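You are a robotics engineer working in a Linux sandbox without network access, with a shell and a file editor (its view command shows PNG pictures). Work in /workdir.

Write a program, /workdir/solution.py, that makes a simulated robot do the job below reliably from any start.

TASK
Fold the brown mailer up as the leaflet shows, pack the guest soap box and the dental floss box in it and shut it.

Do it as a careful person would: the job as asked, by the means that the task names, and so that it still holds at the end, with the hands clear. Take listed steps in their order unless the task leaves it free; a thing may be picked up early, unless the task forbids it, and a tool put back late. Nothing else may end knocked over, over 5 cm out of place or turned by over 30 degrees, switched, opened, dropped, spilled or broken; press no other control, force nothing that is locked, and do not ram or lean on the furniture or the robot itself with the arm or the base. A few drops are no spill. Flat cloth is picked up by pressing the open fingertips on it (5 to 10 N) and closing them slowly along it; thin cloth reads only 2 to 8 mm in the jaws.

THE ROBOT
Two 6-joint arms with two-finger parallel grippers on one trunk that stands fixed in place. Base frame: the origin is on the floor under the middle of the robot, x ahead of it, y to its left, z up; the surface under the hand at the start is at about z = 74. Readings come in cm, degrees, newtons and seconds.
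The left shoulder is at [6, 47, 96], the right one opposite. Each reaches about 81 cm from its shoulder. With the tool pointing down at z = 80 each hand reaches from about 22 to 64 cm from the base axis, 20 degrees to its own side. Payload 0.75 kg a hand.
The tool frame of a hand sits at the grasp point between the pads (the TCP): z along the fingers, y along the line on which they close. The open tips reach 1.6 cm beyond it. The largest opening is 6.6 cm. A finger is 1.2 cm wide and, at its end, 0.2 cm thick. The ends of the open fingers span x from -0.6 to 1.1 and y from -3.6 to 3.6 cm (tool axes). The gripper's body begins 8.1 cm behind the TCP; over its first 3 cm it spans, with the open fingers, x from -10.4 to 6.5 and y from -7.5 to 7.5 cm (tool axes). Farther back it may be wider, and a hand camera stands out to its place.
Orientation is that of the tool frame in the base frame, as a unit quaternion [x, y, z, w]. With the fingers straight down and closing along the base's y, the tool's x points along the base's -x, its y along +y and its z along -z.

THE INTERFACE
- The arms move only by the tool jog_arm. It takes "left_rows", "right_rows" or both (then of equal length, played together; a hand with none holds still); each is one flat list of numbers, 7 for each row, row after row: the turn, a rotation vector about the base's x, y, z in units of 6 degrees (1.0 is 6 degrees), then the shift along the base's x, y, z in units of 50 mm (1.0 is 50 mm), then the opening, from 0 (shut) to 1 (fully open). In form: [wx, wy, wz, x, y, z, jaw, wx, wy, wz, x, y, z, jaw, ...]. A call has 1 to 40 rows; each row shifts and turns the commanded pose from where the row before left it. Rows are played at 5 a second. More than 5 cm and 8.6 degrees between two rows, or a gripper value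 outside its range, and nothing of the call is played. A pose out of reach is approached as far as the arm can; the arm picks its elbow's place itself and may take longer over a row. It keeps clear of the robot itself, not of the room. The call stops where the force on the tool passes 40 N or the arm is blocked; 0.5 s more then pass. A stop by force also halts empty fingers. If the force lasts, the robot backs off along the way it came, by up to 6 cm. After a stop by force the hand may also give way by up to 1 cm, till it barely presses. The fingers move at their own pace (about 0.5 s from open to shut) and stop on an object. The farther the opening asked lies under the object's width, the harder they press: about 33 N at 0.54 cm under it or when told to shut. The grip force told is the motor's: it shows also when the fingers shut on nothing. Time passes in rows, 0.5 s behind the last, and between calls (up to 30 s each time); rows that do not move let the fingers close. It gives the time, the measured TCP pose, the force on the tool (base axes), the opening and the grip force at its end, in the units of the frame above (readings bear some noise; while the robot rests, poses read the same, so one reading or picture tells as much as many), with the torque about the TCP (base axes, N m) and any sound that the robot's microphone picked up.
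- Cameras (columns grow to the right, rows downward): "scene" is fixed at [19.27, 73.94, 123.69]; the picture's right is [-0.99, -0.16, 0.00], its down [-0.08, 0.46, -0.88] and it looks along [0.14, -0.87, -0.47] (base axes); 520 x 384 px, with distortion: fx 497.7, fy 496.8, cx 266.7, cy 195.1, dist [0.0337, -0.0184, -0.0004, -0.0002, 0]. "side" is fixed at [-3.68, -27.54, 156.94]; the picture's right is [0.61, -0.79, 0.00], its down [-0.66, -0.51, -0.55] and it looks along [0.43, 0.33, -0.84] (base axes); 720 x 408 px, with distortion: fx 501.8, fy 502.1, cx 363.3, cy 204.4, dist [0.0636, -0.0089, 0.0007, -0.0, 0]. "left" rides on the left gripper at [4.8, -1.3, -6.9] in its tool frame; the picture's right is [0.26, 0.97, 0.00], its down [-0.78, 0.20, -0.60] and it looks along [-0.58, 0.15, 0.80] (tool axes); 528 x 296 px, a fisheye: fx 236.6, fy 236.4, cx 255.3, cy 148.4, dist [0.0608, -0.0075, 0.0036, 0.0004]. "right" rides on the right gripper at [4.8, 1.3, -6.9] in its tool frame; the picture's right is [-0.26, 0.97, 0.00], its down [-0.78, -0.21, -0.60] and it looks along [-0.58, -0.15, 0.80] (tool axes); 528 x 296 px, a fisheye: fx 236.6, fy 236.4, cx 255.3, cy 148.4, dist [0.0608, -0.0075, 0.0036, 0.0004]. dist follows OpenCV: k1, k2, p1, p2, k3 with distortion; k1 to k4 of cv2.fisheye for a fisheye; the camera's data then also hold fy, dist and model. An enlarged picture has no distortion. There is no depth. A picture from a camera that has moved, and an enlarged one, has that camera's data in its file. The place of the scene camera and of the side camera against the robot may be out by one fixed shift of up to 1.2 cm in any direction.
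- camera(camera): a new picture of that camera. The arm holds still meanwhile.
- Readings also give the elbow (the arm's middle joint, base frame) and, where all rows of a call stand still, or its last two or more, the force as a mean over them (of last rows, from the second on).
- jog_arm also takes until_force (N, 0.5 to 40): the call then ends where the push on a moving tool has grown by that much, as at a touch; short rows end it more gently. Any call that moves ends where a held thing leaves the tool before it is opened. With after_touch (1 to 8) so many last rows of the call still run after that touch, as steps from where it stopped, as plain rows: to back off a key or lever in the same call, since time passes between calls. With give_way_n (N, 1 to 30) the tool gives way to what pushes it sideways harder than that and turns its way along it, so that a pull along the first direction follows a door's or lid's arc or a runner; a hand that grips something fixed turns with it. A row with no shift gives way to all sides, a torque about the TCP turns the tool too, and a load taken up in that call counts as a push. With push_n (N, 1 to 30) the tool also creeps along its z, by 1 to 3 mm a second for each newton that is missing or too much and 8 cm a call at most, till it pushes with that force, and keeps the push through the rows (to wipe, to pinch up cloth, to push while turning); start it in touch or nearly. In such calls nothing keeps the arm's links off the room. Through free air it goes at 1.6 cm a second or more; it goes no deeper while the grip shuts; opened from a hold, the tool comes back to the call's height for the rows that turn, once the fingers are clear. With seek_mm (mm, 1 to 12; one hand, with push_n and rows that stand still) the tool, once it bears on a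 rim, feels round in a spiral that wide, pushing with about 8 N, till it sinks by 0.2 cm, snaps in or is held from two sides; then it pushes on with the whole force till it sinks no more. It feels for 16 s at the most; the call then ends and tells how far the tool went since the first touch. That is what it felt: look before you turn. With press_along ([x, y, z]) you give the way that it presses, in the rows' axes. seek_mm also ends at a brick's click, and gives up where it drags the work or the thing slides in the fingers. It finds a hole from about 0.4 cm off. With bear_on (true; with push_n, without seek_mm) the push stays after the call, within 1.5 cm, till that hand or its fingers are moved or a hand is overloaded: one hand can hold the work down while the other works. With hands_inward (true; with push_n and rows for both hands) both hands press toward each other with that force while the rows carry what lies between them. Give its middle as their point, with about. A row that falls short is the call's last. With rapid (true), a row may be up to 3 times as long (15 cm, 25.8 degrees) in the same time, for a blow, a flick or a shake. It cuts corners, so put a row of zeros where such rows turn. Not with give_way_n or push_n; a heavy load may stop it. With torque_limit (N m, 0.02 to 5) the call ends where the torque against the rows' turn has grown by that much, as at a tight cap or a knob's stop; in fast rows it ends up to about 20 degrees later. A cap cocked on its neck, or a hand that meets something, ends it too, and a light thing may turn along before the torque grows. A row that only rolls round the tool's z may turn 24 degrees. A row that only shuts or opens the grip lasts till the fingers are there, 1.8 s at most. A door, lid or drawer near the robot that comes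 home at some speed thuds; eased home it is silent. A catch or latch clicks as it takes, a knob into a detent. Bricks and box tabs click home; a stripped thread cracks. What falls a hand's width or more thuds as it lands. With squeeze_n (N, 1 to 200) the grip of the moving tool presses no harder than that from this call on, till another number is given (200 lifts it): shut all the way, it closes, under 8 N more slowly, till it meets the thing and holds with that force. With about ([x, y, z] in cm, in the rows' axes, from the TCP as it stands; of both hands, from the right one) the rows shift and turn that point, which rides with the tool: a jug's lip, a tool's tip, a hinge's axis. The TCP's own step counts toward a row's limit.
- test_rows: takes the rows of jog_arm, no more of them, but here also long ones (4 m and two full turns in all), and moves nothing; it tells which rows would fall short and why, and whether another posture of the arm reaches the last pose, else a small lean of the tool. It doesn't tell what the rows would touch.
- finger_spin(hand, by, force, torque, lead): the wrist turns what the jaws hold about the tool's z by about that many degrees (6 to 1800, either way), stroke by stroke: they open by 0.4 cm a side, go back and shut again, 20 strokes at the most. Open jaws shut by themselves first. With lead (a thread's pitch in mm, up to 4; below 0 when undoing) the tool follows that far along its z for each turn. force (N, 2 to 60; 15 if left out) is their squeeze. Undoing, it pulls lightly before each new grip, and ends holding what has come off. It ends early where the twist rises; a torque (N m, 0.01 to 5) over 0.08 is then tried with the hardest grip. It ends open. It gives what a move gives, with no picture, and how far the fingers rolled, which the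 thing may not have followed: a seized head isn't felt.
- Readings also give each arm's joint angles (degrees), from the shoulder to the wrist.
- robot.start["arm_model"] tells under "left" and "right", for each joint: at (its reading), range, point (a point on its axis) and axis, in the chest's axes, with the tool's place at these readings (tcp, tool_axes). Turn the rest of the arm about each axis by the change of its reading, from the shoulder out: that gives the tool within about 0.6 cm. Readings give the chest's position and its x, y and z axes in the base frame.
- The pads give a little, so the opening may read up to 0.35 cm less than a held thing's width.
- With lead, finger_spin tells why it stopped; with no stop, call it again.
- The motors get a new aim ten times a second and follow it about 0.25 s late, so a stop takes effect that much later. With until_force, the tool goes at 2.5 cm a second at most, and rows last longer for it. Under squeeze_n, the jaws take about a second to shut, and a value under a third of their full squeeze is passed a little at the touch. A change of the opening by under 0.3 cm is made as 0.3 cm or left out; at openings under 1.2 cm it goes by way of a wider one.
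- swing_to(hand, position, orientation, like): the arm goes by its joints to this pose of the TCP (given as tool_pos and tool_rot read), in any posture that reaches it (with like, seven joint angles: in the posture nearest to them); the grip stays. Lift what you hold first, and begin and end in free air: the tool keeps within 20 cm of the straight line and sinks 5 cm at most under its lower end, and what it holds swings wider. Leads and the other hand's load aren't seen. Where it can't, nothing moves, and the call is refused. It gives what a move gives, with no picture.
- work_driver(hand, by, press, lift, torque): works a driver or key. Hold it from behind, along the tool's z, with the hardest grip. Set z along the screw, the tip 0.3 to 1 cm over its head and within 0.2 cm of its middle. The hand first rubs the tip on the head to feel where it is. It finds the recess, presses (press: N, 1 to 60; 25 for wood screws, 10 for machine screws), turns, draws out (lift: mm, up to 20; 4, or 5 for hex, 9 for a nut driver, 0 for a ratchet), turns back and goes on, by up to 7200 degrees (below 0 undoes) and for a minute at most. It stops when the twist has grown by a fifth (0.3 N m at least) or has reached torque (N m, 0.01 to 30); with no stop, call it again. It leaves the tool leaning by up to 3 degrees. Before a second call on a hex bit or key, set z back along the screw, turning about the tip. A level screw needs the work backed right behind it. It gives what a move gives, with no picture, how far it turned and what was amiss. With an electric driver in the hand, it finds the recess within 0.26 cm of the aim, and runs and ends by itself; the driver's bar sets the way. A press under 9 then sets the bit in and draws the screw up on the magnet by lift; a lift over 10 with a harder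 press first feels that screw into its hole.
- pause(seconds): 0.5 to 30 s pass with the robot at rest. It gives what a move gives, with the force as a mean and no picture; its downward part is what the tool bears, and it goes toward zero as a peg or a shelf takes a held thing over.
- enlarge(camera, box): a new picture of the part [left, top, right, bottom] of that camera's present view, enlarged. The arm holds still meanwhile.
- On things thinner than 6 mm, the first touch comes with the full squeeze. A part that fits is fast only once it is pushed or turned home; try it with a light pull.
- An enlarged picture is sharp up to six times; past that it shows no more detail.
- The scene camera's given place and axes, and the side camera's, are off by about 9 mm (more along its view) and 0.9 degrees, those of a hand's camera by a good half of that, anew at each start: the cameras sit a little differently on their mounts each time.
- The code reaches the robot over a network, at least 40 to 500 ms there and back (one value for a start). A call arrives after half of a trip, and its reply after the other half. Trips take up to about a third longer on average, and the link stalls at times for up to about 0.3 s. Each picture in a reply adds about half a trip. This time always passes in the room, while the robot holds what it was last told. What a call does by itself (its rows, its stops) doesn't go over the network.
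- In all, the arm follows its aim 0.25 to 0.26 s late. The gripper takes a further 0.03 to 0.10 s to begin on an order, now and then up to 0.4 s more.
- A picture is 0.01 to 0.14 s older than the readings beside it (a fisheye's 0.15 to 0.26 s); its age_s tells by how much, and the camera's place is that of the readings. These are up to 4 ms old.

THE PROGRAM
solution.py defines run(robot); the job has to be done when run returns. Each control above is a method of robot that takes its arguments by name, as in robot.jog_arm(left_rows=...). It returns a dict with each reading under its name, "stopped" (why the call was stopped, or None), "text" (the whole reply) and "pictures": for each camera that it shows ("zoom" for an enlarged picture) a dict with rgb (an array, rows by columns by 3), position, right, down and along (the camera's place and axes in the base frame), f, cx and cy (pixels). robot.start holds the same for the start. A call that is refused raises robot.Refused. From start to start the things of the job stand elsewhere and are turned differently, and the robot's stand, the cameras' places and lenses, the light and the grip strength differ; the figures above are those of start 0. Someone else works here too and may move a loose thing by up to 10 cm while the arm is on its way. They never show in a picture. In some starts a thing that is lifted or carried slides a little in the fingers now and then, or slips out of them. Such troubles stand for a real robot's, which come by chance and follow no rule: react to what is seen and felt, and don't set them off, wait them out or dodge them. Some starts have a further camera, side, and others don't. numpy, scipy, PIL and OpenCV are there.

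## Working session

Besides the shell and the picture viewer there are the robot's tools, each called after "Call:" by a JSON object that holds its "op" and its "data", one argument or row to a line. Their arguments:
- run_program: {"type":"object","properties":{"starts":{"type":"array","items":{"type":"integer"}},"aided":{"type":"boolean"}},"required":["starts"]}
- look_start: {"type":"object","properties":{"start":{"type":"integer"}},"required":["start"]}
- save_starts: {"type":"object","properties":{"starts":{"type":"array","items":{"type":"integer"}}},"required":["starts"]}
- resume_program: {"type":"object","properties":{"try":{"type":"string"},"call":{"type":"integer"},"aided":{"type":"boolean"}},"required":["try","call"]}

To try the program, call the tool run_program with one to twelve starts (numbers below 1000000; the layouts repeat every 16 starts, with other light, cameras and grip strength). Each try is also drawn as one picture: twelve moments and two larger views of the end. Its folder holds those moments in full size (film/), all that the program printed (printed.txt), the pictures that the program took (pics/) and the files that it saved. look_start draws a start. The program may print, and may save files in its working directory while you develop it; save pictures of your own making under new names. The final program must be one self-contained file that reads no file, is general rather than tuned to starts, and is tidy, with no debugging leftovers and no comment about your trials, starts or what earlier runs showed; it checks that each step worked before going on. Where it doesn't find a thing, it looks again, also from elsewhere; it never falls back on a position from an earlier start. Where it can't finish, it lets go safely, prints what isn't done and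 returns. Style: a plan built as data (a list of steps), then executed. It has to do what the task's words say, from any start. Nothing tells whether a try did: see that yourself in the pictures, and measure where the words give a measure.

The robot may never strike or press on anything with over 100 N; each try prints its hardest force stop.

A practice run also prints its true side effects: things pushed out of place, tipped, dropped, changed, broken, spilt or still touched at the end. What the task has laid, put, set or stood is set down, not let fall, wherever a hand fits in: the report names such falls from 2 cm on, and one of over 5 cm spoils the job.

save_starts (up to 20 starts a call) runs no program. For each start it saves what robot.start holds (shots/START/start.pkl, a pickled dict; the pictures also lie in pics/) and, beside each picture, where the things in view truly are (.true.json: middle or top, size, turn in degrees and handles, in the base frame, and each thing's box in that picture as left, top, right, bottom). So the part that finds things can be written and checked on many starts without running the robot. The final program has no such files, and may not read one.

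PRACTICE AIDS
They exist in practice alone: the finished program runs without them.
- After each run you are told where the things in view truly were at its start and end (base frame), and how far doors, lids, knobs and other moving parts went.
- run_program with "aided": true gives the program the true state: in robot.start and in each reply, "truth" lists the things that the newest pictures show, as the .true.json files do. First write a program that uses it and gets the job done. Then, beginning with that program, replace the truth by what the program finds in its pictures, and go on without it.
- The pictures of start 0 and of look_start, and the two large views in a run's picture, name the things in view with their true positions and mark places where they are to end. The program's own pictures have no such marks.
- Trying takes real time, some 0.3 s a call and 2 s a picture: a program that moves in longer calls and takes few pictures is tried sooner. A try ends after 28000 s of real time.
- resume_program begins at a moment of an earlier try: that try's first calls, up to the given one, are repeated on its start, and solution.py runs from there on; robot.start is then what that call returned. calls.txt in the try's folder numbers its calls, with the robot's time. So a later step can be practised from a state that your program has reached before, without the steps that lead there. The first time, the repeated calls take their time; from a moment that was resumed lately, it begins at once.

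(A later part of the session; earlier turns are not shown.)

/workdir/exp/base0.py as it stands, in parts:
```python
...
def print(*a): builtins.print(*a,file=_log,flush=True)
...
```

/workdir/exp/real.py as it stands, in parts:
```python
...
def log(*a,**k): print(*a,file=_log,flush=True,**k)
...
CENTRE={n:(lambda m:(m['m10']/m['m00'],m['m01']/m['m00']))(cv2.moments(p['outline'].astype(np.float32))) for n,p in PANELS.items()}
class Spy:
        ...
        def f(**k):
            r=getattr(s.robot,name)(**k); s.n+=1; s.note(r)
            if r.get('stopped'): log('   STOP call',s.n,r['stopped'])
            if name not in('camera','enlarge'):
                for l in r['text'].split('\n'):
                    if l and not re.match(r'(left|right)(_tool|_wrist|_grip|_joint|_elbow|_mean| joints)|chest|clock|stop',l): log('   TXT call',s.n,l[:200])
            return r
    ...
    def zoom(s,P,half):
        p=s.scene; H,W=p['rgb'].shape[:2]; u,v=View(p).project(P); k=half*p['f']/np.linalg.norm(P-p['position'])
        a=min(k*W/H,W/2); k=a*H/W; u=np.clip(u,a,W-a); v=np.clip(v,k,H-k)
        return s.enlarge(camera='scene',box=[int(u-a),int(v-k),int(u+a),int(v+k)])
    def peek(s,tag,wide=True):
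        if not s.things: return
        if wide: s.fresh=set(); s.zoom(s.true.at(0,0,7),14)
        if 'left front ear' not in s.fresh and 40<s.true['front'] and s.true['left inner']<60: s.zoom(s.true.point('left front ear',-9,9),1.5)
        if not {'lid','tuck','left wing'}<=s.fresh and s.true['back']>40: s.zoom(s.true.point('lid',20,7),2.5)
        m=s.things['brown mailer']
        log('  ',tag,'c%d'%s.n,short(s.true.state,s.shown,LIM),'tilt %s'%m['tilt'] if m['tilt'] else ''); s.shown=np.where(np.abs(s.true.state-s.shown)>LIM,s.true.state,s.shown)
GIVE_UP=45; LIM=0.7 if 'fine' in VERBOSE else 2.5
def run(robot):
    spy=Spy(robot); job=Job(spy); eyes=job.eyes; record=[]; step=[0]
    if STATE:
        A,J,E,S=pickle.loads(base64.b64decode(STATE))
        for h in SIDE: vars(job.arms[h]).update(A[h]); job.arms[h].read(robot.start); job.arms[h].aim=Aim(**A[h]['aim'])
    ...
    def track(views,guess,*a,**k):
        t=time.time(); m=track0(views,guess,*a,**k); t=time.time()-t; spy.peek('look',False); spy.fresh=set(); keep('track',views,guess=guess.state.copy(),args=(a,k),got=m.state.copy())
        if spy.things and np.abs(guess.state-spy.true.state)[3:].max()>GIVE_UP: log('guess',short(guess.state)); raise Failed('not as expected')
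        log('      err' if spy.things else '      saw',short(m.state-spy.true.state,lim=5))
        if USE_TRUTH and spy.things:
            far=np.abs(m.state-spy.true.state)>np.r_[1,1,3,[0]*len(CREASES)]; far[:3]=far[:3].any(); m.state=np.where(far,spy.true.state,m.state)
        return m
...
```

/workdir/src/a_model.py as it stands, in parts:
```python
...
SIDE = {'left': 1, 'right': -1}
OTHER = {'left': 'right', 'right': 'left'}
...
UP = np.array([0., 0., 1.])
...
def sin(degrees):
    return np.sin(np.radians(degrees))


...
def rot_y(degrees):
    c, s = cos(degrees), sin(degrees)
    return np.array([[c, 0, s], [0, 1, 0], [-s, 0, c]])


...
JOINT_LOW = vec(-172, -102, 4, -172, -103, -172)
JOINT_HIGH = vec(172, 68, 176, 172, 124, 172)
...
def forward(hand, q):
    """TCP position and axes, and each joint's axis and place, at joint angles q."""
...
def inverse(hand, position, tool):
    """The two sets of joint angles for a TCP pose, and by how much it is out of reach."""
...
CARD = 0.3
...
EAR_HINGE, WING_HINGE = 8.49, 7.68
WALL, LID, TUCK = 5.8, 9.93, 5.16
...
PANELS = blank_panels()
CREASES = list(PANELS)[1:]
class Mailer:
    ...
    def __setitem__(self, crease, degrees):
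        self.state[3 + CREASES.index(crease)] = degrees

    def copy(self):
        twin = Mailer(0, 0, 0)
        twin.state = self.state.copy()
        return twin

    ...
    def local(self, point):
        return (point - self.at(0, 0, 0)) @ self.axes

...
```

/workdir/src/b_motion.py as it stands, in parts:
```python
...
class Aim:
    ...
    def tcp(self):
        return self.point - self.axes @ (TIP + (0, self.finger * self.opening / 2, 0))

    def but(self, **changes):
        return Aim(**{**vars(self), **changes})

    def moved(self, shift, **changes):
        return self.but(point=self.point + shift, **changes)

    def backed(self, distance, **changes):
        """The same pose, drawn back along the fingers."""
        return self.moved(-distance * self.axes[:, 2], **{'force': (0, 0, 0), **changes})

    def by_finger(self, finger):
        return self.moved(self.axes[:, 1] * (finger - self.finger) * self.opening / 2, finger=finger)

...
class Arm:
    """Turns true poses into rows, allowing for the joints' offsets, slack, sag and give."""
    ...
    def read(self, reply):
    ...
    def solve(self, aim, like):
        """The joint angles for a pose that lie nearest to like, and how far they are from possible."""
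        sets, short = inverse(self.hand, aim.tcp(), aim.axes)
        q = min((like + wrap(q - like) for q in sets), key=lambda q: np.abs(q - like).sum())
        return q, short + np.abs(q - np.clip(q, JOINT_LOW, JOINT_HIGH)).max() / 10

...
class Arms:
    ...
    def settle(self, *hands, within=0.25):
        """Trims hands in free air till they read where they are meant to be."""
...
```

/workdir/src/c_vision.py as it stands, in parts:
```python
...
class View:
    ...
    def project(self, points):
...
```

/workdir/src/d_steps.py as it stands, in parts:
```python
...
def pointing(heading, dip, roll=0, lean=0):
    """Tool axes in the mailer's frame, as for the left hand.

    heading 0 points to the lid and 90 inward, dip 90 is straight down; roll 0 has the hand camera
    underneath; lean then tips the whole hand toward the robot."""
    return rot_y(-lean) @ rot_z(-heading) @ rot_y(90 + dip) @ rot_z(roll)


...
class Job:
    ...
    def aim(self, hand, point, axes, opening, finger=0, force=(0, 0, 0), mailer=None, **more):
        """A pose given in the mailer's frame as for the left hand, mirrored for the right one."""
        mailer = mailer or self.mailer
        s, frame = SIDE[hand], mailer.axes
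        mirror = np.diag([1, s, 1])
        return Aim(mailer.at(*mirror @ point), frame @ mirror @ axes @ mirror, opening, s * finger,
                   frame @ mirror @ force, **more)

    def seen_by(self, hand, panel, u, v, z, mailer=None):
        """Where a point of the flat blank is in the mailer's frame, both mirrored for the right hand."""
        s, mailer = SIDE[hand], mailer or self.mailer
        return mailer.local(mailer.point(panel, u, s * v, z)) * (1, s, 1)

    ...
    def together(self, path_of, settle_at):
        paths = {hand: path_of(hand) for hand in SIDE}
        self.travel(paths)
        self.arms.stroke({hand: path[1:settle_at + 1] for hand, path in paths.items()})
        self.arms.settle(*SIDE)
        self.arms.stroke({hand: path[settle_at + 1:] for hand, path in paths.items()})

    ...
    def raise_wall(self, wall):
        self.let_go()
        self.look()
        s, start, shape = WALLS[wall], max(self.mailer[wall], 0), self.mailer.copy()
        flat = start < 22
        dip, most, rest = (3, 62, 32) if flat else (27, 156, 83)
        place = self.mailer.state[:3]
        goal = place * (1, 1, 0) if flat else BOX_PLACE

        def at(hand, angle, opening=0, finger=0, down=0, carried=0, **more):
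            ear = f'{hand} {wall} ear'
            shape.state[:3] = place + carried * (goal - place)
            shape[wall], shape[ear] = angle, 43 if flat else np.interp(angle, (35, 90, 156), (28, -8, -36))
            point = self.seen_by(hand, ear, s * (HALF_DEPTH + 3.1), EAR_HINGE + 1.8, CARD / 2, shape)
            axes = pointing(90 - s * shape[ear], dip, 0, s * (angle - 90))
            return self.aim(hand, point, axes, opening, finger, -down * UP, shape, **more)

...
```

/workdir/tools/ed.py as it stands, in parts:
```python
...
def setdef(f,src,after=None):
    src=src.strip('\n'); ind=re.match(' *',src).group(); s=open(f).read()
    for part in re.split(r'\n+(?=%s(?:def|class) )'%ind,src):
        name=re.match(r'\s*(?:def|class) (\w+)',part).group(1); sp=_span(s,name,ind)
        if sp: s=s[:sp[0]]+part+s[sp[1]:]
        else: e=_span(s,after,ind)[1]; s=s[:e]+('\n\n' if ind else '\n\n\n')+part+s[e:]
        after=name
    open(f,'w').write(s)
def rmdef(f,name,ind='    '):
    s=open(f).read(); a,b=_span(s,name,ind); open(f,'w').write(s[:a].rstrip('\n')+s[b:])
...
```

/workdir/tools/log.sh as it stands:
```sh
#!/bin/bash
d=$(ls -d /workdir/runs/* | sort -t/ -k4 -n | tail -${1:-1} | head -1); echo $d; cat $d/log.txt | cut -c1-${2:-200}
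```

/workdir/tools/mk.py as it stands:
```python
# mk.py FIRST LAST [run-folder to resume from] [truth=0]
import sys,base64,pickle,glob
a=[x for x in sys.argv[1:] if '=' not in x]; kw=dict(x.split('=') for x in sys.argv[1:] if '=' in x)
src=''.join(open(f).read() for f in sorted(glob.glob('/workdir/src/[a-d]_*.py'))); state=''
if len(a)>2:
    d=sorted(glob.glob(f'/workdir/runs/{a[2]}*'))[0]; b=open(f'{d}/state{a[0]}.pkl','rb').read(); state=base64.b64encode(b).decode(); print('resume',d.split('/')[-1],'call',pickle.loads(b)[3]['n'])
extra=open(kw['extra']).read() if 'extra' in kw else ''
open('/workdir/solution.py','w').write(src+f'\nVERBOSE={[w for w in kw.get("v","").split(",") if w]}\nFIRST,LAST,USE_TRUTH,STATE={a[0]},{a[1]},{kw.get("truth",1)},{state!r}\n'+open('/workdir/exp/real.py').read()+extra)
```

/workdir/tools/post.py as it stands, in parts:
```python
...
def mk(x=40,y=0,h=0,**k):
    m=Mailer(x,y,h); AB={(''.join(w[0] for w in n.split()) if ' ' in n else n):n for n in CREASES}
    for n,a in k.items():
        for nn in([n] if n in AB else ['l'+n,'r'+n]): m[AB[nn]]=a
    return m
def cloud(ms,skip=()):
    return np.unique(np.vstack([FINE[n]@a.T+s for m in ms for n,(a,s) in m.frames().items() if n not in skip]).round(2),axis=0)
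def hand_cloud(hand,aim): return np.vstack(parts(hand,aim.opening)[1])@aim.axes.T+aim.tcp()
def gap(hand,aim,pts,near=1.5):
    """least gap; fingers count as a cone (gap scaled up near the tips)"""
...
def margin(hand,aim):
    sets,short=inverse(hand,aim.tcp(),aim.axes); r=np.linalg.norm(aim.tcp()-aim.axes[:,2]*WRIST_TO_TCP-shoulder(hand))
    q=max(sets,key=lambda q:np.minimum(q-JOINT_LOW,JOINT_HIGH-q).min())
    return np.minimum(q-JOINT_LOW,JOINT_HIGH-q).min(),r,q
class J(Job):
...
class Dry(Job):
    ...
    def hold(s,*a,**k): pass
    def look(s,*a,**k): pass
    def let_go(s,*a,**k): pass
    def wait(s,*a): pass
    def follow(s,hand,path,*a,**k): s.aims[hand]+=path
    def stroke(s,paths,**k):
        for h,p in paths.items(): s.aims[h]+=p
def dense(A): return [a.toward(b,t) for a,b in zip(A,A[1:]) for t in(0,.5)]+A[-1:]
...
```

```bash
cd /workdir && export OMP_NUM_THREADS=1 && tools/e <<'EOF'
sub(D,"(27, 156, 83)","(27, 164, 88)")
sub(D,"(35, 90, 156), (28, -8, -36)","(35, 90, 164), (28, -8, -38)")
sub('tools/post.py',"    def stroke(s,paths,**k):","    def together(s,f,*a,**k):\n        for h in SIDE: s.aims[h]+=f(h)\n    def stroke(s,paths,**k):")
open('tools/post.py','a').write('''
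def joints(hand,A):
    """best joint track through aims: (margin, least |q5|, greatest reach, lo, hi)"""
    arm=Arm.__new__(Arm); arm.hand=hand; out=[]
    for q in inverse(hand,A[0].tcp(),A[0].axes)[0]:
        Q=[]
        for a in dense(A): q=arm.solve(a,q)[0]; Q.append(q)
        Q=np.array(Q); out.append((round(np.minimum(Q-JOINT_LOW,JOINT_HIGH-Q).min()),round(np.abs(Q[:,4]).min()),round(max(margin(hand,a)[1] for a in A)),Q.min(0).round(),Q.max(0).round()))
    return max(out,key=lambda o:o[0])
''')
EOF
cat > /tmp/p.py <<'EOF'
exec(open('/workdir/tools/post.py').read())
for wall,m in(('back',mk(32.5,-2,0,back=29,be=23)),('front',mk(41.5,0,0,back=86,front=30,fe=23,be=-10))):
    j=Dry(m); j.raise_wall(wall)
    for h in SIDE:
        A=j.aims[h]; print(wall,h,joints(h,A))
    pts=cloud([m],skip=[n for n in PANELS if wall=='back' or 'front' in n][1:])
    print([('%.1f/%d'%gap('left',a,pts)) for a in j.aims['left']])
EOF
python3 /tmp/p.py | sed 's/array//g; s/  */ /g'
```

```text
back left (17, 28, 47, ([ 16., 38., 88., -111., -65., -57.]), ([ 35., 51., 112., -61., -28., 122.]))
back right (17, 28, 47, ([ 16., 36., 88., -113., -65., -57.]), ([ 35., 51., 112., -61., -28., 119.]))
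['5.2/7', '3.5/7', '2.0/7', '0.6/7', '1.6/7', '1.6/7', '2.1/7', '2.4/7', '1.7/7', '1.2/7', '1.3/7', '1.5/7', '2.3/7', '2.9/7', '2.6/7', '2.3/7', '2.7/7', '2.4/7', '1.4/7', '1.3/7', '1.3/7', '1.3/7', '4.0/7']
front left (23, 40, 45, ([ 25., 20., 95., -115., -56., -54.]), ([ 40., 45., 140., -49., -40., 142.]))
front right (23, 40, 45, ([ 25., 20., 95., -115., -56., -54.]), ([ 40., 45., 140., -49., -40., 142.]))
['4.0/8', '2.7/8', '1.7/8', '0.6/7', '1.7/7', '1.7/7', '1.5/3', '1.3/3', '0.7/7', '0.9/7', '1.6/7', '2.3/0', '2.1/0', '2.2/0', '0.7/4', '1.0/4', '1.4/4', '2.1/0', '2.2/7', '1.2/7', '1.2/7', '1.2/7', '3.9/7']
```

```bash
cd /workdir && export OMP_NUM_THREADS=1 && tools/e <<'EOF'
setdef(D,'''
    def roll_side(self, hand):
        self.hold(OTHER[hand], 'clamp')
        self.look()
        shape = self.mailer.copy()

        def at(v, z, dip=90, lean=25, opening=0, **more):
            axes = pointing(90, dip, -90) @ rot_y(-lean)
            return self.aim(hand, (-0.9, v, z), axes, opening, -1, **{'pace': 0.8, **more})

        def on(outer, curl, dip=90, lean=25, radius=4.0):
            top = min(0.75 * curl, 85)
            shape[hand + ' outer'], shape[hand + ' top'], shape[hand + ' inner'] = outer, top, curl - top
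            _, v, z = self.seen_by(hand, hand + ' inner', 0, 15.31 + radius, -0.1, shape)
            return at(v, z, dip, lean, max(2.5 * (curl < 90), (9.2 - v) / sin(dip)) * (outer > 80))

        free, over = at(7.3, 1.5, opening=2.4, rows=3), at(8.4, 7.3, rows=3)
        self.follow(hand, [
            at(24, 4, 48, 5), at(22.3, 0.6, 48, 5), at(20.6, 0.6, 48, 5), at(20.2, 1.8, 45, 5), at(19.6, 3.8, 40, 5),
            on(40, 5, 40, 5), on(58, 7, 48, 5), on(72, 9, 62, 5), on(86, 22, 74, 12), on(90, 45, 76, 20),
            on(90, 68, 76), on(90, 90, 76), on(90, 110, 80), on(90, 130, 86), on(90, 148, radius=4.3),
            on(90, 160, radius=4.7), on(90, 170, radius=5), on(90, 178, radius=5.2), at(8.2, 0.7, opening=0.6, rows=5),
            free, free.backed(6.5), over], 1)
        self.arms.wait(1)
        self.arms.settle(hand)
        self.arms.stroke({hand: [at(8.4, 6.2, force=-12 * UP, rows=5), at(8.4, 6.2, force=-12 * UP, rows=4), over,
                                 at(12, 11, 80, pace=3)]})
        for name in ('outer', 'top', 'inner'):
            self.mailer[f'{hand} {name}'] = 90

    def fold_tuck(self, hand):
        self.hold(OTHER[hand], 'clamp')
        self.look('lid')
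        shape, start = self.mailer.copy(), self.mailer['tuck']

        def at(angle, opening=0, **more):
            shape['tuck'] = angle
            point = self.seen_by(hand, 'tuck', TUCK_HINGE + 3.4, 5.3, CARD / 2, shape)
            axes = pointing(90, TD, 0, shape['back'] + shape['lid'] + angle - 90)
            return self.aim(hand, point, axes, opening, **more)

        self.follow(hand, [at(start, 4).backed(6), at(start, 4), at(start, rows=5)]
                    + [at(angle) for angle in np.linspace(start, 135, 10)], 0)
        self.arms.wait(3)
        self.arms.stroke({hand: [at(115), at(95), at(78), at(78, 3, rows=3), at(78, 3).backed(7, pace=2.5)]})
        self.mailer['tuck'] = 75

    def fold_wing(self, hand):
        self.hold(OTHER[hand], 'clamp')
        self.look('lid')
        wing, shape = hand + ' wing', self.mailer.copy()
        axes = pointing(90, 20, 180, shape['back'] + shape['lid'] - 90)
        start = min(self.mailer[wing], 75)

        def at(angle, behind=0.15, slack=0.0, **more):
            shape[wing] = angle
            point = self.seen_by(hand, wing, LID_HINGE + 5.6, WING_HINGE + 3.9, CARD / 2 - behind, shape)
            opening = max(3.9 * sin(angle) + CARD + slack + np.interp(angle, (100, 120), (0.8, 0)), 0) * (angle > 30)
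            return self.aim(hand, point, axes, opening, 1, **{'pace': 0.8, **more})

        self.follow(hand, [at(start, 1.5).backed(5), at(start, 1.5, pace=1.5)]
                    + [at(angle) for angle in np.linspace(start, 160, 12)], 1)
        self.arms.wait(5)
        free = at(90, 0.8, 0.5)
        self.arms.stroke({hand: [at(140), at(120), at(100), free, free.backed(4, pace=2)]})
        self.mailer[wing] = 93

    def steady(self, hand):
        """Presses on the top of a side wall, from outside."""
        on = self.aim(hand, (-1.2, 8.4, 6.4), pointing(90, 55), 5)
        return [on.backed(4).moved(2 * UP), on.moved(0.8 * UP), on.but(force=-14 * UP, rows=4)]

    def lower_lid(self, hand):
        self.hold(OTHER[hand], 'steady')
        self.look('lid')
        shape, start = self.mailer.copy(), self.mailer['lid']

        def at(angle, behind=0.15, **more):
            shape['lid'] = angle
            point = self.seen_by(hand, 'lid', TUCK_HINGE - 1.8, 3, CARD / 2 - behind, shape)
            return self.aim(hand, point, pointing(90, 45, 180, np.interp(angle, (0, 70), (-28, 0))), 0, **{'pace': 1, **more})

        self.follow(hand, [at(start, 2).backed(5), at(start, 2)] + [at(angle) for angle in np.linspace(start, 70, 8)], 1)
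        self.arms.wait(3)
        self.arms.stroke({hand: [at(55), at(40), at(30), at(30).backed(5, pace=2)]})
        self.mailer['lid'] = 38

    def shut_lid(self, hand):
        self.hold(OTHER[hand], 'steady')
        self.look('lid')
        shape, lid, tuck = self.mailer.copy(), self.mailer['lid'], self.mailer['tuck']

        def at(lid, tuck=None, **more):
            """One fingertip on the lid, the other on the tuck flap or else ahead of it."""
            shape['lid'], shape['tuck'] = lid, tuck or 0
            upper = self.seen_by(hand, 'lid', TUCK_HINGE - 2.5, 0, -0.15, shape)
            u, _, z = upper - self.seen_by(hand, 'tuck', TUCK_HINGE + 3, 0, -0.15, shape) if tuck else (5, 0, 0.5)
            axes = pointing(90, 65, 180, np.degrees(np.arctan2(z, u)))
            return self.aim(hand, upper, axes, np.hypot(u, z), -1, **{'pace': 0.6, 'rows': 2, **more})

        self.follow(hand, [at(lid, tuck).backed(6), at(lid, tuck).backed(1.5, pace=1.5), at(lid, tuck),
                           at(lid + 2, (tuck + 112) / 2), at(lid + 5, 112), at(52, 114), at(60, 114), at(67, 112)], 1)
        self.arms.wait(1)
        self.arms.stroke({hand: [at(68, rows=6), at(76), at(84), at(90)]})
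        self.arms.wait(1)
        self.arms.stroke({hand: [at(91, force=-15 * UP, rows=5)]})
        self.arms.wait(1)
        self.arms.stroke({hand: [at(85), at(85).backed(8, pace=2)]})
        self.mailer['lid'] = self.mailer['tuck'] = 90
''')
sub(M,"WALL, LID, TUCK = 5.8, 9.93, 5.16","LID_HINGE, TUCK_HINGE = 10.95, 20.88")
sub(D,"WALLS = {","TD = 15\nWALLS = {")
sub(D,"('roll_side', 'right')]","('roll_side', 'right'),\n        ('fold_tuck', 'right'), ('fold_wing', 'right'), ('fold_wing', 'left'), ('lower_lid', 'left'), ('shut_lid', 'left')]")
EOF
cat > /tmp/p.py <<'EOF'
exec(open('/workdir/tools/post.py').read())
B=dict(back=89,front=88,be=90,fe=90,o=90,t=90,i=90)
m=mk(41,0,0,**B)
for TD in(5,15,25,35):
    j=Dry(m); j.fold_tuck('left'); A=j.aims['left']; print(TD,joints('left',A))
    print([('%.1f/%d'%gap('left',a,cloud([m],['tuck']))) for a in A[:13]])
for st,m,skip in(('fold_wing',mk(41,0,0,tuck=75,**B),['left wing','lid']),('lower_lid',mk(41,0,0,tuck=75,w=93,**B),['lid','tuck','left wing']),('shut_lid',mk(41,0,0,tuck=75,w=93,lid=38,**B),['lid','tuck','left wing'])):
    j=Dry(m); getattr(j,st)('left'); A=j.aims['left']; print(st,joints('left',A))
    print([('%.1f/%d'%gap('left',a,cloud([m],skip))) for a in A]); print(m.local(A[6].point),m.local(A[6].by_finger(-A[6].finger).point))
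A=J(m).steady('right'); print(joints('right',A),[gap('right',A[-1],cloud([mk(41,0,0,tuck=75,w=93,lid=l,**B)])) for l in(0,40,90)])
EOF
python3 /tmp/p.py | sed 's/array//g; s/  */ /g'; grep -n "WALL\b\|LID\b\|TUCK\b" sim/*.py src/*.py | head
```

```text
5 (20, 66, 45, ([ 19., 34., 94., -80., -77., -108.]), ([ 30., 48., 116., -59., -66., 46.]))
['7.8/3', '1.8/3', '1.8/3', '1.8/3', '1.8/3', '1.8/3', '1.7/3', '1.7/3', '1.6/3', '1.4/1', '0.5/1', '-0.0/1', '-0.6/1']
15 (18, 54, 46, ([ 20., 29., 93., -90., -83., -115.]), ([ 34., 50., 125., -44., -54., 56.]))
['9.0/0', '3.0/3', '3.0/3', '3.0/3', '3.0/3', '2.9/3', '2.8/3', '2.7/3', '2.6/3', '2.4/3', '1.5/1', '0.6/1', '-0.1/1']
25 (13, 41, 47, ([ 22., 24., 90., -103., -90., -119.]), ([ 39., 54., 132., -28., -41., 69.]))
['9.0/0', '4.4/3', '4.4/3', '4.4/3', '4.3/3', '4.2/0', '4.0/0', '3.8/0', '3.6/0', '3.2/0', '2.3/1', '1.4/1', '-0.6/7']
35 (6, 27, 48, ([ 25., 21., 85., -118., -97., -121.]), ([ 45., 57., 136., -11., -27., 84.]))
['9.0/0', '5.9/3', '5.9/3', '5.9/3', '5.8/3', '5.7/3', '5.2/0', '4.9/0', '4.3/0', '2.5/2', '2.0/2', '1.5/5', '-1.4/7']
fold_wing (25, 56, 46, ([14., 36., 93., 86., 56., 42.]), ([ 30., 43., 104., 97., 66., 49.]))
['5.2/7', '3.5/7', '3.5/7', '3.5/7', '3.6/7', '3.5/7', '3.5/7', '3.5/7', '3.5/7', '2.7/1', '2.2/1', '1.7/1', '1.3/1', '1.0/1', '1.4/1', '2.0/1', '2.8/1', '3.5/7', '4.9/7']
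[ 2.1 9.9 11.6] [ 6.5 9.9 11.5]
lower_lid (13, 35, 58, ([26., 32., 48., 52., 35., 77.]), ([ 41., 55., 100., 68., 83., 120.]))
['9.0/0', '9.0/0', '9.0/0', '9.0/0', '9.0/0', '9.0/0', '8.7/3', '8.2/3', '7.7/3', '4.2/0', '7.9/3', '8.7/3', '9.0/0', '9.0/0']
[ 0.3 3. 12.4] [ 0.3 3. 12.4]
shut_lid (-42, 16, 54, ([ 42., 23., 64., -78., 16., 127.]), ([ 62., 42., 102., 28., 72., 214.]))
['9.0/0', '9.0/0', '9.0/0', '9.0/0', '9.0/0', '7.0/0', '4.2/0', '2.2/0', '8.1/3', '6.1/0', '3.8/0', '2.7/0', '2.6/0', '3.6/0', '9.0/0']
[-1. 0. 10.] [-3.9 -0. 8.1]
(36, 36, 43, ([ 36., 23., 101., 45., 36., -91.]), ([ 38., 32., 103., 51., 41., -86.])) [(np.float64(0.7845209420872311), 1), (np.float64(0.5950375158542015), 1), (np.float64(7.892468591197525), 7)]
```

```bash
cd /workdir && export OMP_NUM_THREADS=1 && tools/e <<'EOF'
sub(D,"TD = 15\n","")
sub(D,"pointing(90, TD, 0","pointing(90, 18, 0")
sub(D,"np.linspace(start, 135, 10)","np.linspace(start, 130, 10)")
sub(D,"pointing(90, 65, 180, np.degrees","pointing(90, 60, 0, np.degrees")
sub(D,"np.hypot(u, z), -1,","np.hypot(u, z), 1,")
EOF
cat > /tmp/p.py <<'EOF'
exec(open('/workdir/tools/post.py').read())
B=dict(back=89,front=88,be=90,fe=90,o=90,t=90,i=90)
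for st,m,skip in(('shut_lid',mk(41,0,0,tuck=75,w=93,lid=38,**B),['lid','tuck','left wing']),):
    j=Dry(m); getattr(j,st)('left'); A=j.aims['left']; print(st,joints('left',A))
    print([('%.1f/%d'%gap('left',a,cloud([m],skip))) for a in A]); print(m.local(A[6].point),m.local(A[6].by_finger(-A[6].finger).point))
    o=hand_cloud('right',J(m).steady('right')[-1]); print([('%.1f/%d'%gap('left',a,o)) for a in A])
EOF
python3 /tmp/p.py | sed 's/array//g; s/  */ /g'; grep -n "qpos_spring" sim/lsim.py | cut -c1-260
```

```text
shut_lid (27, 10, 53, ([ 41., 22., 69., -97., 10., -63.]), ([ 61., 41., 104., 34., 67., 52.]))
['9.0/0', '9.0/0', '8.6/3', '9.0/0', '7.7/3', '6.1/1', '3.6/1', '1.9/1', '6.5/3', '5.2/1', '3.5/1', '2.6/1', '2.5/1', '3.1/1', '9.0/0']
[-1. 0. 10.] [-3.9 -0. 8.1]
['7.7/5', '4.6/4', '3.1/4', '2.6/4', '2.0/4', '2.4/4', '4.1/4', '5.6/4', '0.8/4', '0.4/4', '0.4/4', '0.5/4', '0.6/4', '0.4/4', '6.4/4']
69:    def save(s): return dict(st=pickle.dumps(s.st),qpos=s.d.qpos.copy(),qvel=s.d.qvel.copy(),spring=s.m.qpos_spring.copy(),t=s.d.time,ctrl=s.d.ctrl.copy())
70:    def load(s,z): s.st=pickle.loads(z['st']); s.d.qpos[:]=z['qpos']; s.d.qvel[:]=z['qvel']; s.m.qpos_spring[:]=z['spring']; s.d.time=z['t']; s.d.ctrl[:]=z['ctrl']; s.film=[]; mujoco.mj_forward(s.m,s.d)
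82:        q=d.qpos[s.ha]; r=m.qpos_spring[s.ha]; g=np.where(q>=0,1,-1); th=s.P['set1']*(np.abs(q)-0.17)*1.08; r=r*g
83:        r=np.maximum(r,np.minimum(th,0.85*th)); m.qpos_spring[s.ha]=g*np.minimum(r+np.maximum(0,th-r)*0.02/3.5,np.abs(q)+0.135)
```

```bash
cd /workdir && export OMP_NUM_THREADS=1 && tools/e <<'EOF'
sub(D,"pointing(90, 60, 0, np.degrees","pointing(90, 76, 0, np.degrees")
sub(D,"TUCK_HINGE - 2.5, 0, -0.15","TUCK_HINGE - 2.5, 2, -0.15")
sub(D,"TUCK_HINGE + 3, 0, -0.15","TUCK_HINGE + 3, 2, -0.15")
sub(D,"(-1.2, 8.4, 6.4), pointing(90, 55)","(-1.2, 8.1, 6.5), pointing(90, 45)")
EOF
python3 /tmp/p.py | sed 's/array//g; s/  */ /g'; python3 tools/mk.py 18 22 051_start1 v=tuck,wing,lid
```

```text
shut_lid (22, 31, 58, ([ 45., 27., 48., -58., 31., -46.]), ([65., 46., 97., 19., 87., 16.]))
['9.0/0', '9.0/0', '9.0/0', '9.0/0', '9.0/0', '9.0/0', '7.6/8', '5.3/1', '7.8/2', '7.0/5', '6.3/5', '5.3/1', '5.0/1', '6.3/5', '9.0/0']
[-1. 2. 10.] [-3.9 2. 8.1]
['7.0/4', '2.5/4', '1.7/4', '1.3/4', '1.0/4', '1.8/4', '3.7/4', '4.9/4', '0.1/4', '0.4/4', '0.6/4', '0.8/4', '0.8/4', '0.6/4', '3.8/4']
resume 051_start1 call 319
```

```bash
cd /workdir && export OMP_NUM_THREADS=1 && tools/e <<'EOF'
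sub(D,"(-1.2, 8.1, 6.5), pointing(90, 45)","(-1.2, 8.1, 6.45), pointing(90, 52, 180)")
EOF
python3 /tmp/p.py | sed 's/array//g; s/  */ /g' | tail -1; python3 tools/mk.py 18 22 051_start1 v=tuck,wing,lid
```

```text
['10.3/4', '7.9/5', '7.1/4', '7.0/5', '6.7/4', '6.4/4', '5.8/4', '5.4/4', '4.5/4', '3.7/4', '2.7/4', '2.5/4', '2.6/4', '2.6/4', '9.5/4']
resume 051_start1 call 319
```

Call:
{"op": "resume_program", "data": {
  "try": "051_start1",
  "call": 319,
  "aided": true
}}

```text
start 1: the program ran to its end; ended at 583 s after 20 calls; force stops 0; side effects: order box front is still touched; picture: runs/052_start1/film.png
truly, at the start (base frame, cm): brown mailer middle [32.8, 1.0, 74.1], turned -114.0 degrees; guest soap box middle [45.9, 35.8, 74.9], turned 141.0 degrees; brown mailer inside top [33.2, 0.8, 74.3], turned -114.0 degrees; dental floss box middle [29.4, -27.3, 74.8], turned 27.0 degrees; brown mailer left front ear middle [30.0, 14.0, 74.1], turned to -0.0 degrees (shut 90.0, open 0.0); brown mailer left outer wall middle [37.7, 11.7, 74.1], turned to -0.0 degrees (shut 90.0, open 0.0); brown mailer right wall top middle [26.6, -12.7, 74.1], turned to -0.0 degrees (shut 90.0, open 0.0); brown mailer left wall top middle [39.0, 14.6, 74.1], turned to -0.0 degrees (shut 90.0, open 0.0); brown mailer right inner wall middle [25.3, -15.5, 74.1], turned to -0.0 degrees (shut 90.0, open 0.0); brown mailer right outer wall middle [27.9, -9.7, 74.1], turned to -0.0 degrees (shut 90.0, open 0.0); brown mailer left inner wall middle [40.3, 17.5, 74.1], turned to -0.0 degrees (shut 90.0, open 0.0); brown mailer right front ear middle [21.1, -5.5, 74.1], turned to -0.0 degrees (shut 90.0, open 0.0); brown mailer right back ear middle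 [35.5, -12.1, 74.1], turned to 0.0 degrees (shut 90.0, open 0.0); brown mailer front wall middle [25.5, 4.3, 74.1], turned to 0.0 degrees (shut 90.0, open 0.0); brown mailer left back ear middle [44.4, 7.5, 74.1], turned to 0.0 degrees (shut 90.0, open 0.0); brown mailer right lid wing middle [43.3, -14.6, 74.1], turned to 0.0 degrees (shut 90.0, open 0.0)
truly, at the end (base frame, cm): brown mailer middle [40.8, 0.2, 74.4], turned -89.0 degrees; guest soap box middle [45.9, 35.8, 74.9], turned 141.0 degrees; brown mailer inside top [41.2, 0.2, 74.5], turned -89.0 degrees; dental floss box middle [29.4, -27.3, 74.8], turned 27.0 degrees; brown mailer front wall middle [35.5, 0.1, 77.1], turned to 88.9 degrees (shut 90.0, open 0.0); brown mailer left front ear middle [37.6, 8.7, 77.1], turned to 89.4 degrees (shut 90.0, open 0.0); brown mailer left inner wall middle [40.6, 8.3, 77.3], turned to 85.2 degrees (shut 90.0, open 0.0); brown mailer left wall top middle [40.4, 8.7, 80.2], turned to 94.1 degrees (shut 90.0, open 0.0); brown mailer left outer wall middle [40.5, 9.1, 77.3], turned to 89.5 degrees (shut 90.0, open 0.0); brown mailer left back ear middle [43.5, 8.8, 77.3], turned to 89.4 degrees (shut 90.0, open 0.0); brown mailer back wall middle [45.8, 0.3, 77.5], turned to 89.9 degrees (shut 90.0, open 0.0); brown mailer right front ear middle [37.8, -8.3, 77.0], turned to 89.4 degrees (shut 90.0, open 0.0); brown mailer lid middle [45.4, 0.2, 85.3], turned to 1.5 degrees (shut 90.0, open 0.0); brown mailer right inner wall middle [40.7, -7.9, 77.3], turned to 90.3 degrees (shut 90.0, open 0.0); brown mailer right wall top middle [40.7, -8.3, 80.1], turned to 89.0 degrees (shut 90.0, open 0.0); brown mailer right outer wall middle [40.8, -8.6, 77.3], turned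 to 89.5 degrees (shut 90.0, open 0.0)
truly, parts that move: brown mailer left front ear turns from 90 (shut) to 0 (open) degrees: -0 at the start, -0 to 90 on the way, 89.4 at the end; brown mailer left outer wall turns from 90 (shut) to 0 (open) degrees: -0 at the start, -0 to 90.4 on the way, 89.5 at the end; brown mailer right wall top turns from 90 (shut) to 0 (open) degrees: -0 at the start, -0 to 99.2 on the way, 89 at the end; brown mailer left wall top turns from 90 (shut) to 0 (open) degrees: -0 at the start, -0 to 94.3 on the way, 94.1 at the end; brown mailer right inner wall turns from 90 (shut) to 0 (open) degrees: -0 at the start, -0 to 99.4 on the way, 90.3 at the end; brown mailer right outer wall turns from 90 (shut) to 0 (open) degrees: -0 at the start, -0 to 90.4 on the way, 89.5 at the end; brown mailer left inner wall turns from 90 (shut) to 0 (open) degrees: -0 at the start, -0 to 107.8 on the way, 85.2 at the end; brown mailer right front ear turns from 90 (shut) to 0 (open) degrees: -0 at the start, -0 to 90 on the way, 89.4 at the end
```

```bash
cd /workdir && tools/log.sh 1 250 | grep -v "err M.*| $" | grep -v " 7.3\] \| 3.9.\]"
```

```text
/workdir/runs/052_start1
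18 ('fold_tuck', 'right') t=551 call 320
   look c325 M 40.6 0.1 0.0 | front=89 back=90 lbe=89 lfe=89 lo=90 lt=94 li=85 rbe=89 rfe=89 ro=90 rt=89 ri=90 tilt 2
      err M -0.3 0.1 0.0 | rbe=-8 rfe=-10
      r aim [  5.03 -11.01  21.13] d [-0.09 -0.   -0.34] F [-1.  0. -4.] 3.94
      r aim [  5.03 -11.01  21.13] d [-0.02 -0.02  0.25] F [ 2.  0. -5.] 3.94
      r aim [ 2.5  -5.3  13.67] d [-0.09  0.36  0.64] F [-5. -2.  7.] 0.19
   wait c332 M 41.0 0.5 1.0 | lid=3 tuck=125 tilt 2
      r aim [ -0.37 -11.96  16.98] d [0.24 0.12 0.27] F [ 5.  3. -6.] 2.97
19 ('fold_wing', 'right') t=579 call 334
   look c339 M 40.8 0.2 1.0 |  tilt 2
guess M 40.3 0.2 0.0 | front=89 back=90 tuck=75 lbe=89 lfe=89 lo=90 lt=94 li=85 rbe=89 rfe=89 ro=90 rt=89 ri=90
  File "solution.py", line 1214, in track
    if spy.things and np.abs(guess.state-spy.true.state)[3:].max()>GIVE_UP: log('guess',short(guess.state)); raise Failed('not as expected')
<run_path>.Failed: not as expected
```

```bash
cd /workdir && export OMP_NUM_THREADS=1 && tools/e <<'EOF'
R='exp/real.py'
sub(R,"        if not {'lid','tuck','left wing'}<=s.fresh and s.true['back']>40: s.zoom(s.true.point('lid',20,7),2.5)\n","""        if not {'lid','tuck','left wing'}<=s.fresh and s.true['back']>40: s.zoom(s.true.point('lid',20,7),2.5)
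        if s.true['left inner']>60 and s.true['right inner']>60:
            for n in('tuck','left wing','right wing','lid'):
                if n not in s.fresh: s.zoom((guess or s.true).point(n,*CENTRE[n]),1.5)
                for v in views:
                    a,b=v.project((guess or s.true).point(n,*CENTRE[n]))
                    if n not in s.fresh and 16<a<510 and 10<b<285: s.enlarge(camera=v.hand,box=[int(a-15),int(b-9),int(a+15),int(b+9)])
""")
sub(R,"def peek(s,tag,wide=True):","def peek(s,tag,wide=True,views=(),guess=None):")
sub(R,"spy.peek('look',False); spy.fresh=set();","spy.peek('look',False,views,guess); stale=[n for n in CREASES if n not in spy.fresh and abs(guess[n]-spy.true[n])>20]; [spy.true.__setitem__(n,m[n]) for n in stale]; stale and log('   stale',stale); spy.fresh=set();")
EOF
python3 tools/mk.py 19 22 052_start1 v=tuck,wing,lid
```

```text
resume 052_start1 call 334
```

Call:
{"op": "resume_program", "data": {
  "try": "052_start1",
  "call": 334,
  "aided": true
}}

```text
start 1: the program ran to its end; ended at 623 s after 27 calls; force stops 0; side effects: none; picture: runs/053_start1/film.png
truly, at the start (base frame, cm): brown mailer middle [32.8, 1.0, 74.1], turned -114.0 degrees; guest soap box middle [45.9, 35.8, 74.9], turned 141.0 degrees; brown mailer inside top [33.2, 0.8, 74.3], turned -114.0 degrees; dental floss box middle [29.4, -27.3, 74.8], turned 27.0 degrees; brown mailer left front ear middle [30.0, 14.0, 74.1], turned to -0.0 degrees (shut 90.0, open 0.0); brown mailer left outer wall middle [37.7, 11.7, 74.1], turned to -0.0 degrees (shut 90.0, open 0.0); brown mailer right wall top middle [26.6, -12.7, 74.1], turned to -0.0 degrees (shut 90.0, open 0.0); brown mailer left wall top middle [39.0, 14.6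, 74.1], turned to -0.0 degrees (shut 90.0, open 0.0); brown mailer right inner wall middle [25.3, -15.5, 74.1], turned to -0.0 degrees (shut 90.0, open 0.0); brown mailer right outer wall middle [27.9, -9.7, 74.1], turned to -0.0 degrees (shut 90.0, open 0.0); brown mailer left inner wall middle [40.3, 17.5, 74.1], turned to -0.0 degrees (shut 90.0, open 0.0); brown mailer right front ear middle [21.1, -5.5, 74.1], turned to -0.0 degrees (shut 90.0, open 0.0); brown mailer right back ear middle [35.5, -12.1, 74.1], turned to 0.0 degrees (shut 90.0, open 0.0); brown mailer front wall middle [25.5, 4.3, 74.1], turned to 0.0 degrees (shut 90.0, open 0.0); brown mailer left back ear middle [44.4, 7.5, 74.1], turned to 0.0 degrees (shut 90.0, open 0.0); brown mailer right lid wing middle [43.3, -14.6, 74.1], turned to 0.0 degrees (shut 90.0, open 0.0)
truly, at the end (base frame, cm): brown mailer middle [35.6, 7.4, 74.1], turned -135.0 degrees; guest soap box middle [45.9, 35.8, 74.9], turned 141.0 degrees; brown mailer inside top [35.8, 7.1, 74.3], turned -135.0 degrees; dental floss box middle [29.4, -27.3, 74.8], turned 27.0 degrees; brown mailer right back ear middle [31.5, -0.7, 76.9], turned to 89.4 degrees (shut 90.0, open 0.0); brown mailer right inner wall middle [29.8, 1.6, 77.1], turned to 90.3 degrees (shut 90.0, open 0.0); brown mailer right outer wall middle [29.3, 1.1, 77.1], turned to 89.5 degrees (shut 90.0, open 0.0); brown mailer right wall top middle [29.5, 1.4, 80.0], turned to 89.0 degrees (shut 90.0, open 0.0); brown mailer right lid wing middle [31.8, -2.8, 85.0], turned to 8.7 degrees (shut 90.0, open 0.0); brown mailer back wall middle [39.2, 3.7, 77.1], turned to 90.7 degrees (shut 90.0, open 0.0); brown mailer lid middle [39.0, 3.9, 84.9], turned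 to 1.1 degrees (shut 90.0, open 0.0); brown mailer left wall top middle [41.6, 13.3, 79.9], turned to 94.0 degrees (shut 90.0, open 0.0); brown mailer left lid wing middle [46.0, 10.8, 85.0], turned to 1.1 degrees (shut 90.0, open 0.0); brown mailer tuck flap middle [37.2, 5.7, 90.6], turned to 71.1 degrees (shut 90.0, open 0.0); brown mailer left front ear middle [39.6, 15.4, 76.9], turned to 89.5 degrees (shut 90.0, open 0.0); brown mailer front wall middle [32.0, 11.0, 77.0], turned to 90.6 degrees (shut 90.0, open 0.0)
truly, parts that move: brown mailer left front ear turns from 90 (shut) to 0 (open) degrees: -0 at the start, -0 to 89.5 on the way, 89.5 at the end; brown mailer left outer wall turns from 90 (shut) to 0 (open) degrees: -0 at the start, -0 to 89.6 on the way, 89.5 at the end; brown mailer right wall top turns from 90 (shut) to 0 (open) degrees: -0 at the start, -0 to 89 on the way, 89 at the end; brown mailer left wall top turns from 90 (shut) to 0 (open) degrees: -0 at the start, -0 to 94.1 on the way, 94 at the end; brown mailer right inner wall turns from 90 (shut) to 0 (open) degrees: -0 at the start, -0 to 90.3 on the way, 90.3 at the end; brown mailer right outer wall turns from 90 (shut) to 0 (open) degrees: -0 at the start, -0 to 89.5 on the way, 89.5 at the end; brown mailer left inner wall turns from 90 (shut) to 0 (open) degrees: -0 at the start, -0 to 85.2 on the way, 85.2 at the end; brown mailer right front ear turns from 90 (shut) to 0 (open) degrees: -0 at the start, -0 to 89.4 on the way, 89.4 at the end
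```

```bash
cd /workdir && tools/log.sh 1 250 | grep -v "err M.*| $" | grep -v " 7.3\] \| 3.9.\]"
```

```text
/workdir/runs/053_start1
19 ('fold_wing', 'right') t=579 call 335
   look c339 M 40.8 0.2 1.0 | front=89 back=90 tuck=72 lbe=89 lfe=89 lo=90 lt=94 li=85 rbe=89 rfe=89 ro=90 rt=89 ri=90 tilt 2
      err M -0.1 0.2 -0.4 | lfe=-10
      r aim [  6.51 -11.59  11.58] d [-0.22 -0.13 -0.38] F [-7. -3.  3.] 0.0
      r aim [  6.51 -11.59  11.58] d [ 0.05  0.03 -0.3 ] F [-1.  0. -5.] 0.0
      r aim [  6.51 -11.59  11.58] d [0.09 0.06 0.1 ] F [ 1.  2. -5.] 0.0
      r aim [ 3.55 -4.07 11.51] d [ 1.23 -0.99  0.3 ] F [-5. -7.  3.] 1.65
   wait c348 M 40.6 0.1 0.0 | lid=6 rw=20 tilt 6
      r aim [  1.09 -12.24  12.82] d [ 0.16 -0.09 -0.05] F [ 9.  3. -7.] 5.54
20 ('fold_wing', 'left') t=607 call 350
      l aim [-5.76  5.96 10.78] d [-0.12  0.15 -0.37] F [ 6. -6. -3.] 2.97
   look c361 M 35.6 7.4 -45.0 | lid=1 rw=9 
guess M 40.7 0.4 0.6 | front=89 back=90 tuck=72 lbe=89 lfe=89 lo=90 lt=94 li=85 rbe=89 rfe=89 rw=93 ro=90 rt=89 ri=90
  File "solution.py", line 1220, in track
    if spy.things and np.abs(guess.state-spy.true.state)[3:].max()>GIVE_UP: log('guess',short(guess.state)); raise Failed('not as expected')
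<run_path>.Failed: not as expected
```

```bash
cd /workdir && export OMP_NUM_THREADS=1 && tools/e <<'EOF'
rmdef(D,'fold_wing')
setdef(D,'''
    def bend_wings(self):
        """Grips both lid wings and turns them forward."""
        self.let_go()
        self.look('lid')
        shape = self.mailer.copy()

        def at(hand, angle, opening=0, **more):
            wing = hand + ' wing'
            shape[wing] = angle
            point = self.seen_by(hand, wing, LID_HINGE + 5.6, WING_HINGE + 2.4, CARD / 2, shape)
            return self.aim(hand, point, pointing(90 - angle, 15, 0, shape['back'] + shape['lid'] - 90), opening, **more)

        def fold(hand):
            start = self.mailer[hand + ' wing']
            return [at(hand, start, 4.5).backed(7), at(hand, start, 4.5), at(hand, start, rows=6)] \\
                + [at(hand, angle) for angle in np.linspace(start, 86, 7)]

        self.together(fold, 0)
        self.arms.wait(3)
        self.arms.stroke({hand: [at(hand, 66), at(hand, 48), at(hand, 48, 4, rows=3), at(hand, 48, 4).backed(6, pace=2.5)]
                          for hand in SIDE})
        self.mailer['left wing'] = self.mailer['right wing'] = 45

    def press_wings(self):
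        """Pushes both wings on toward the lid, and pinches them against it so that they stay square."""
        self.let_go()
        self.look('lid')
        shape = self.mailer.copy()
        axes = pointing(90, 15, 0, shape['back'] + shape['lid'] - 90)

        def at(hand, angle, behind=0.15, **more):
            wing = hand + ' wing'
            shape[wing] = angle
            point = self.seen_by(hand, wing, LID_HINGE + 5.4, WING_HINGE + 3.7, CARD / 2 - behind, shape)
            opening = 3.7 * sin(angle) + CARD + np.interp(angle, (100, 135), (1.2, 0))
            return self.aim(hand, point, axes, opening, -1, **{'pace': 0.8, **more})

        def fold(hand):
            start = self.mailer[hand + ' wing']
            return [at(hand, start, 1).backed(6), at(hand, start, 1, pace=1.5)] \\
                + [at(hand, angle) for angle in np.linspace(start, 160, 10)]

        self.together(fold, 1)
        self.arms.wait(5)
        self.arms.stroke({hand: [at(hand, 140), at(hand, 120), at(hand, 100), at(hand, 85), at(hand, 85).backed(8, pace=2)]
                          for hand in SIDE})
        self.mailer['left wing'] = self.mailer['right wing'] = 93
''',after='fold_tuck')
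sub(D,"        self.arms.stroke({hand: path[1:settle_at + 1] for hand, path in paths.items()})\n","        if settle_at:\n            self.arms.stroke({hand: path[1:settle_at + 1] for hand, path in paths.items()})\n")
sub(D,"('fold_wing', 'right'), ('fold_wing', 'left')","('bend_wings',), ('press_wings',)")
EOF
cat > /tmp/p.py <<'EOF'
exec(open('/workdir/tools/post.py').read())
B=dict(back=89,front=88,be=90,fe=90,o=90,t=90,i=90)
for st,m,skip in(('bend_wings',mk(41,0,0,tuck=72,**B),['left wing']),('press_wings',mk(41,0,0,tuck=72,w=45,**B),['left wing','lid'])):
    j=Dry(m); getattr(j,st)(); A=j.aims['left']; print(st,joints('left',A))
    print([('%.1f/%d'%gap('left',a,cloud([m],skip))) for a in A]); print(m.local(A[6].point),m.local(A[6].by_finger(-A[6].finger).point))
EOF
python3 /tmp/p.py | sed 's/array//g; s/  */ /g'; python3 sim/dev.py 18 22 init=back=89,front=88,be=90,fe=90,o=90,t=90,i=90,x=41 noise=0 film=18 view=250,15 half=14 at=0,0,9
```

```text
bend_wings (26, 49, 44, ([ 13., 22., 99., -90., -70., -38.]), ([ 65., 42., 137., 77., -49., 42.]))
['9.0/0', '7.4/7', '7.4/7', '7.4/7', '7.5/7', '6.3/1', '4.6/3', '3.2/3', '2.4/3', '2.1/3', '2.6/3', '3.8/1', '3.8/1', '5.1/8']
[ 3.7 9.4 11.6] [ 3.7 9.4 11.6]
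press_wings (24, 60, 46, ([ 13., 35., 93., 90., 60., -139.]), ([ 29., 44., 106., 101., 70., -136.]))
['8.8/7', '7.2/7', '7.3/7', '7.3/7', '7.3/7', '7.3/7', '7.3/7', '2.6/0', '2.1/0', '1.7/0', '1.3/0', '1.1/0', '1.5/0', '2.2/0', '3.7/1', '7.3/7', '9.0/0']
[ 1.7 7.4 11.4] [ 6.8 7.4 11.3]
18 ('fold_tuck', 'right') t=35 M 40.2 1.4 -1 | front=82 back=89 tuck=61 lbe=90 lfe=90 lo=89 lt=75 li=89 rbe=90 rfe=89 ro=89 rt=75 ri=90
     max  lid=13 tuck=114 lt=90 li=103 rt=90 ri=102 |     front/Lf 113N@11; Rf/tuck 71N@21; L_hand/tuck 11N@26; R wing/Rf 0N@27
19 ('bend_wings',) t=59 M 39.6 1.6 -1 | front=88 back=88 tuck=61 lbe=90 lfe=90 lw=45 lo=90 lt=77 li=90 rbe=90 rfe=90 rw=45 ro=90 rt=77 ri=90
     max  lw=86 rw=87 |     front/Lf 9N@35; L wing/Lf 84N@48; R wing/Rf 92N@48
20 ('press_wings',) t=80 M 39.3 1.5 -1 | front=88 back=89 tuck=61 lbe=90 lfe=90 lw=86 lo=90 lt=77 li=90 rbe=90 rfe=90 rw=86 ro=90 rt=77 ri=90
     max  lw=150 rw=150 |     L wing/Lf 8N@68; R wing/Rf 8N@68; Lf/lid 10N@70; lid/Rf 10N@70
21 ('lower_lid', 'left') t=111 M 39.2 1.8 0 | front=88 back=91 lid=40 tuck=61 lbe=90 lfe=90 lw=88 lo=89 lt=78 li=91 rbe=90 rfe=90 rw=90 ro=90 rt=80 ri=89
     max  lid=68 |     R wing/Rf 1N@89; R top/Rf 11N@91; Lf/lid 3N@101
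22 ('shut_lid', 'left') t=137 M 39.3 1.8 -0 | front=83 back=87 lid=57 tuck=22 lbe=89 lfe=89 lw=90 lo=89 lt=79 li=94 rbe=94 rfe=93 rw=92 ro=91 rt=78 ri=93
     max  lid=92 tuck=90 |     R top/Rf 14N@111; Lf/lid 13N@124; Lf/tuck 19N@124
```

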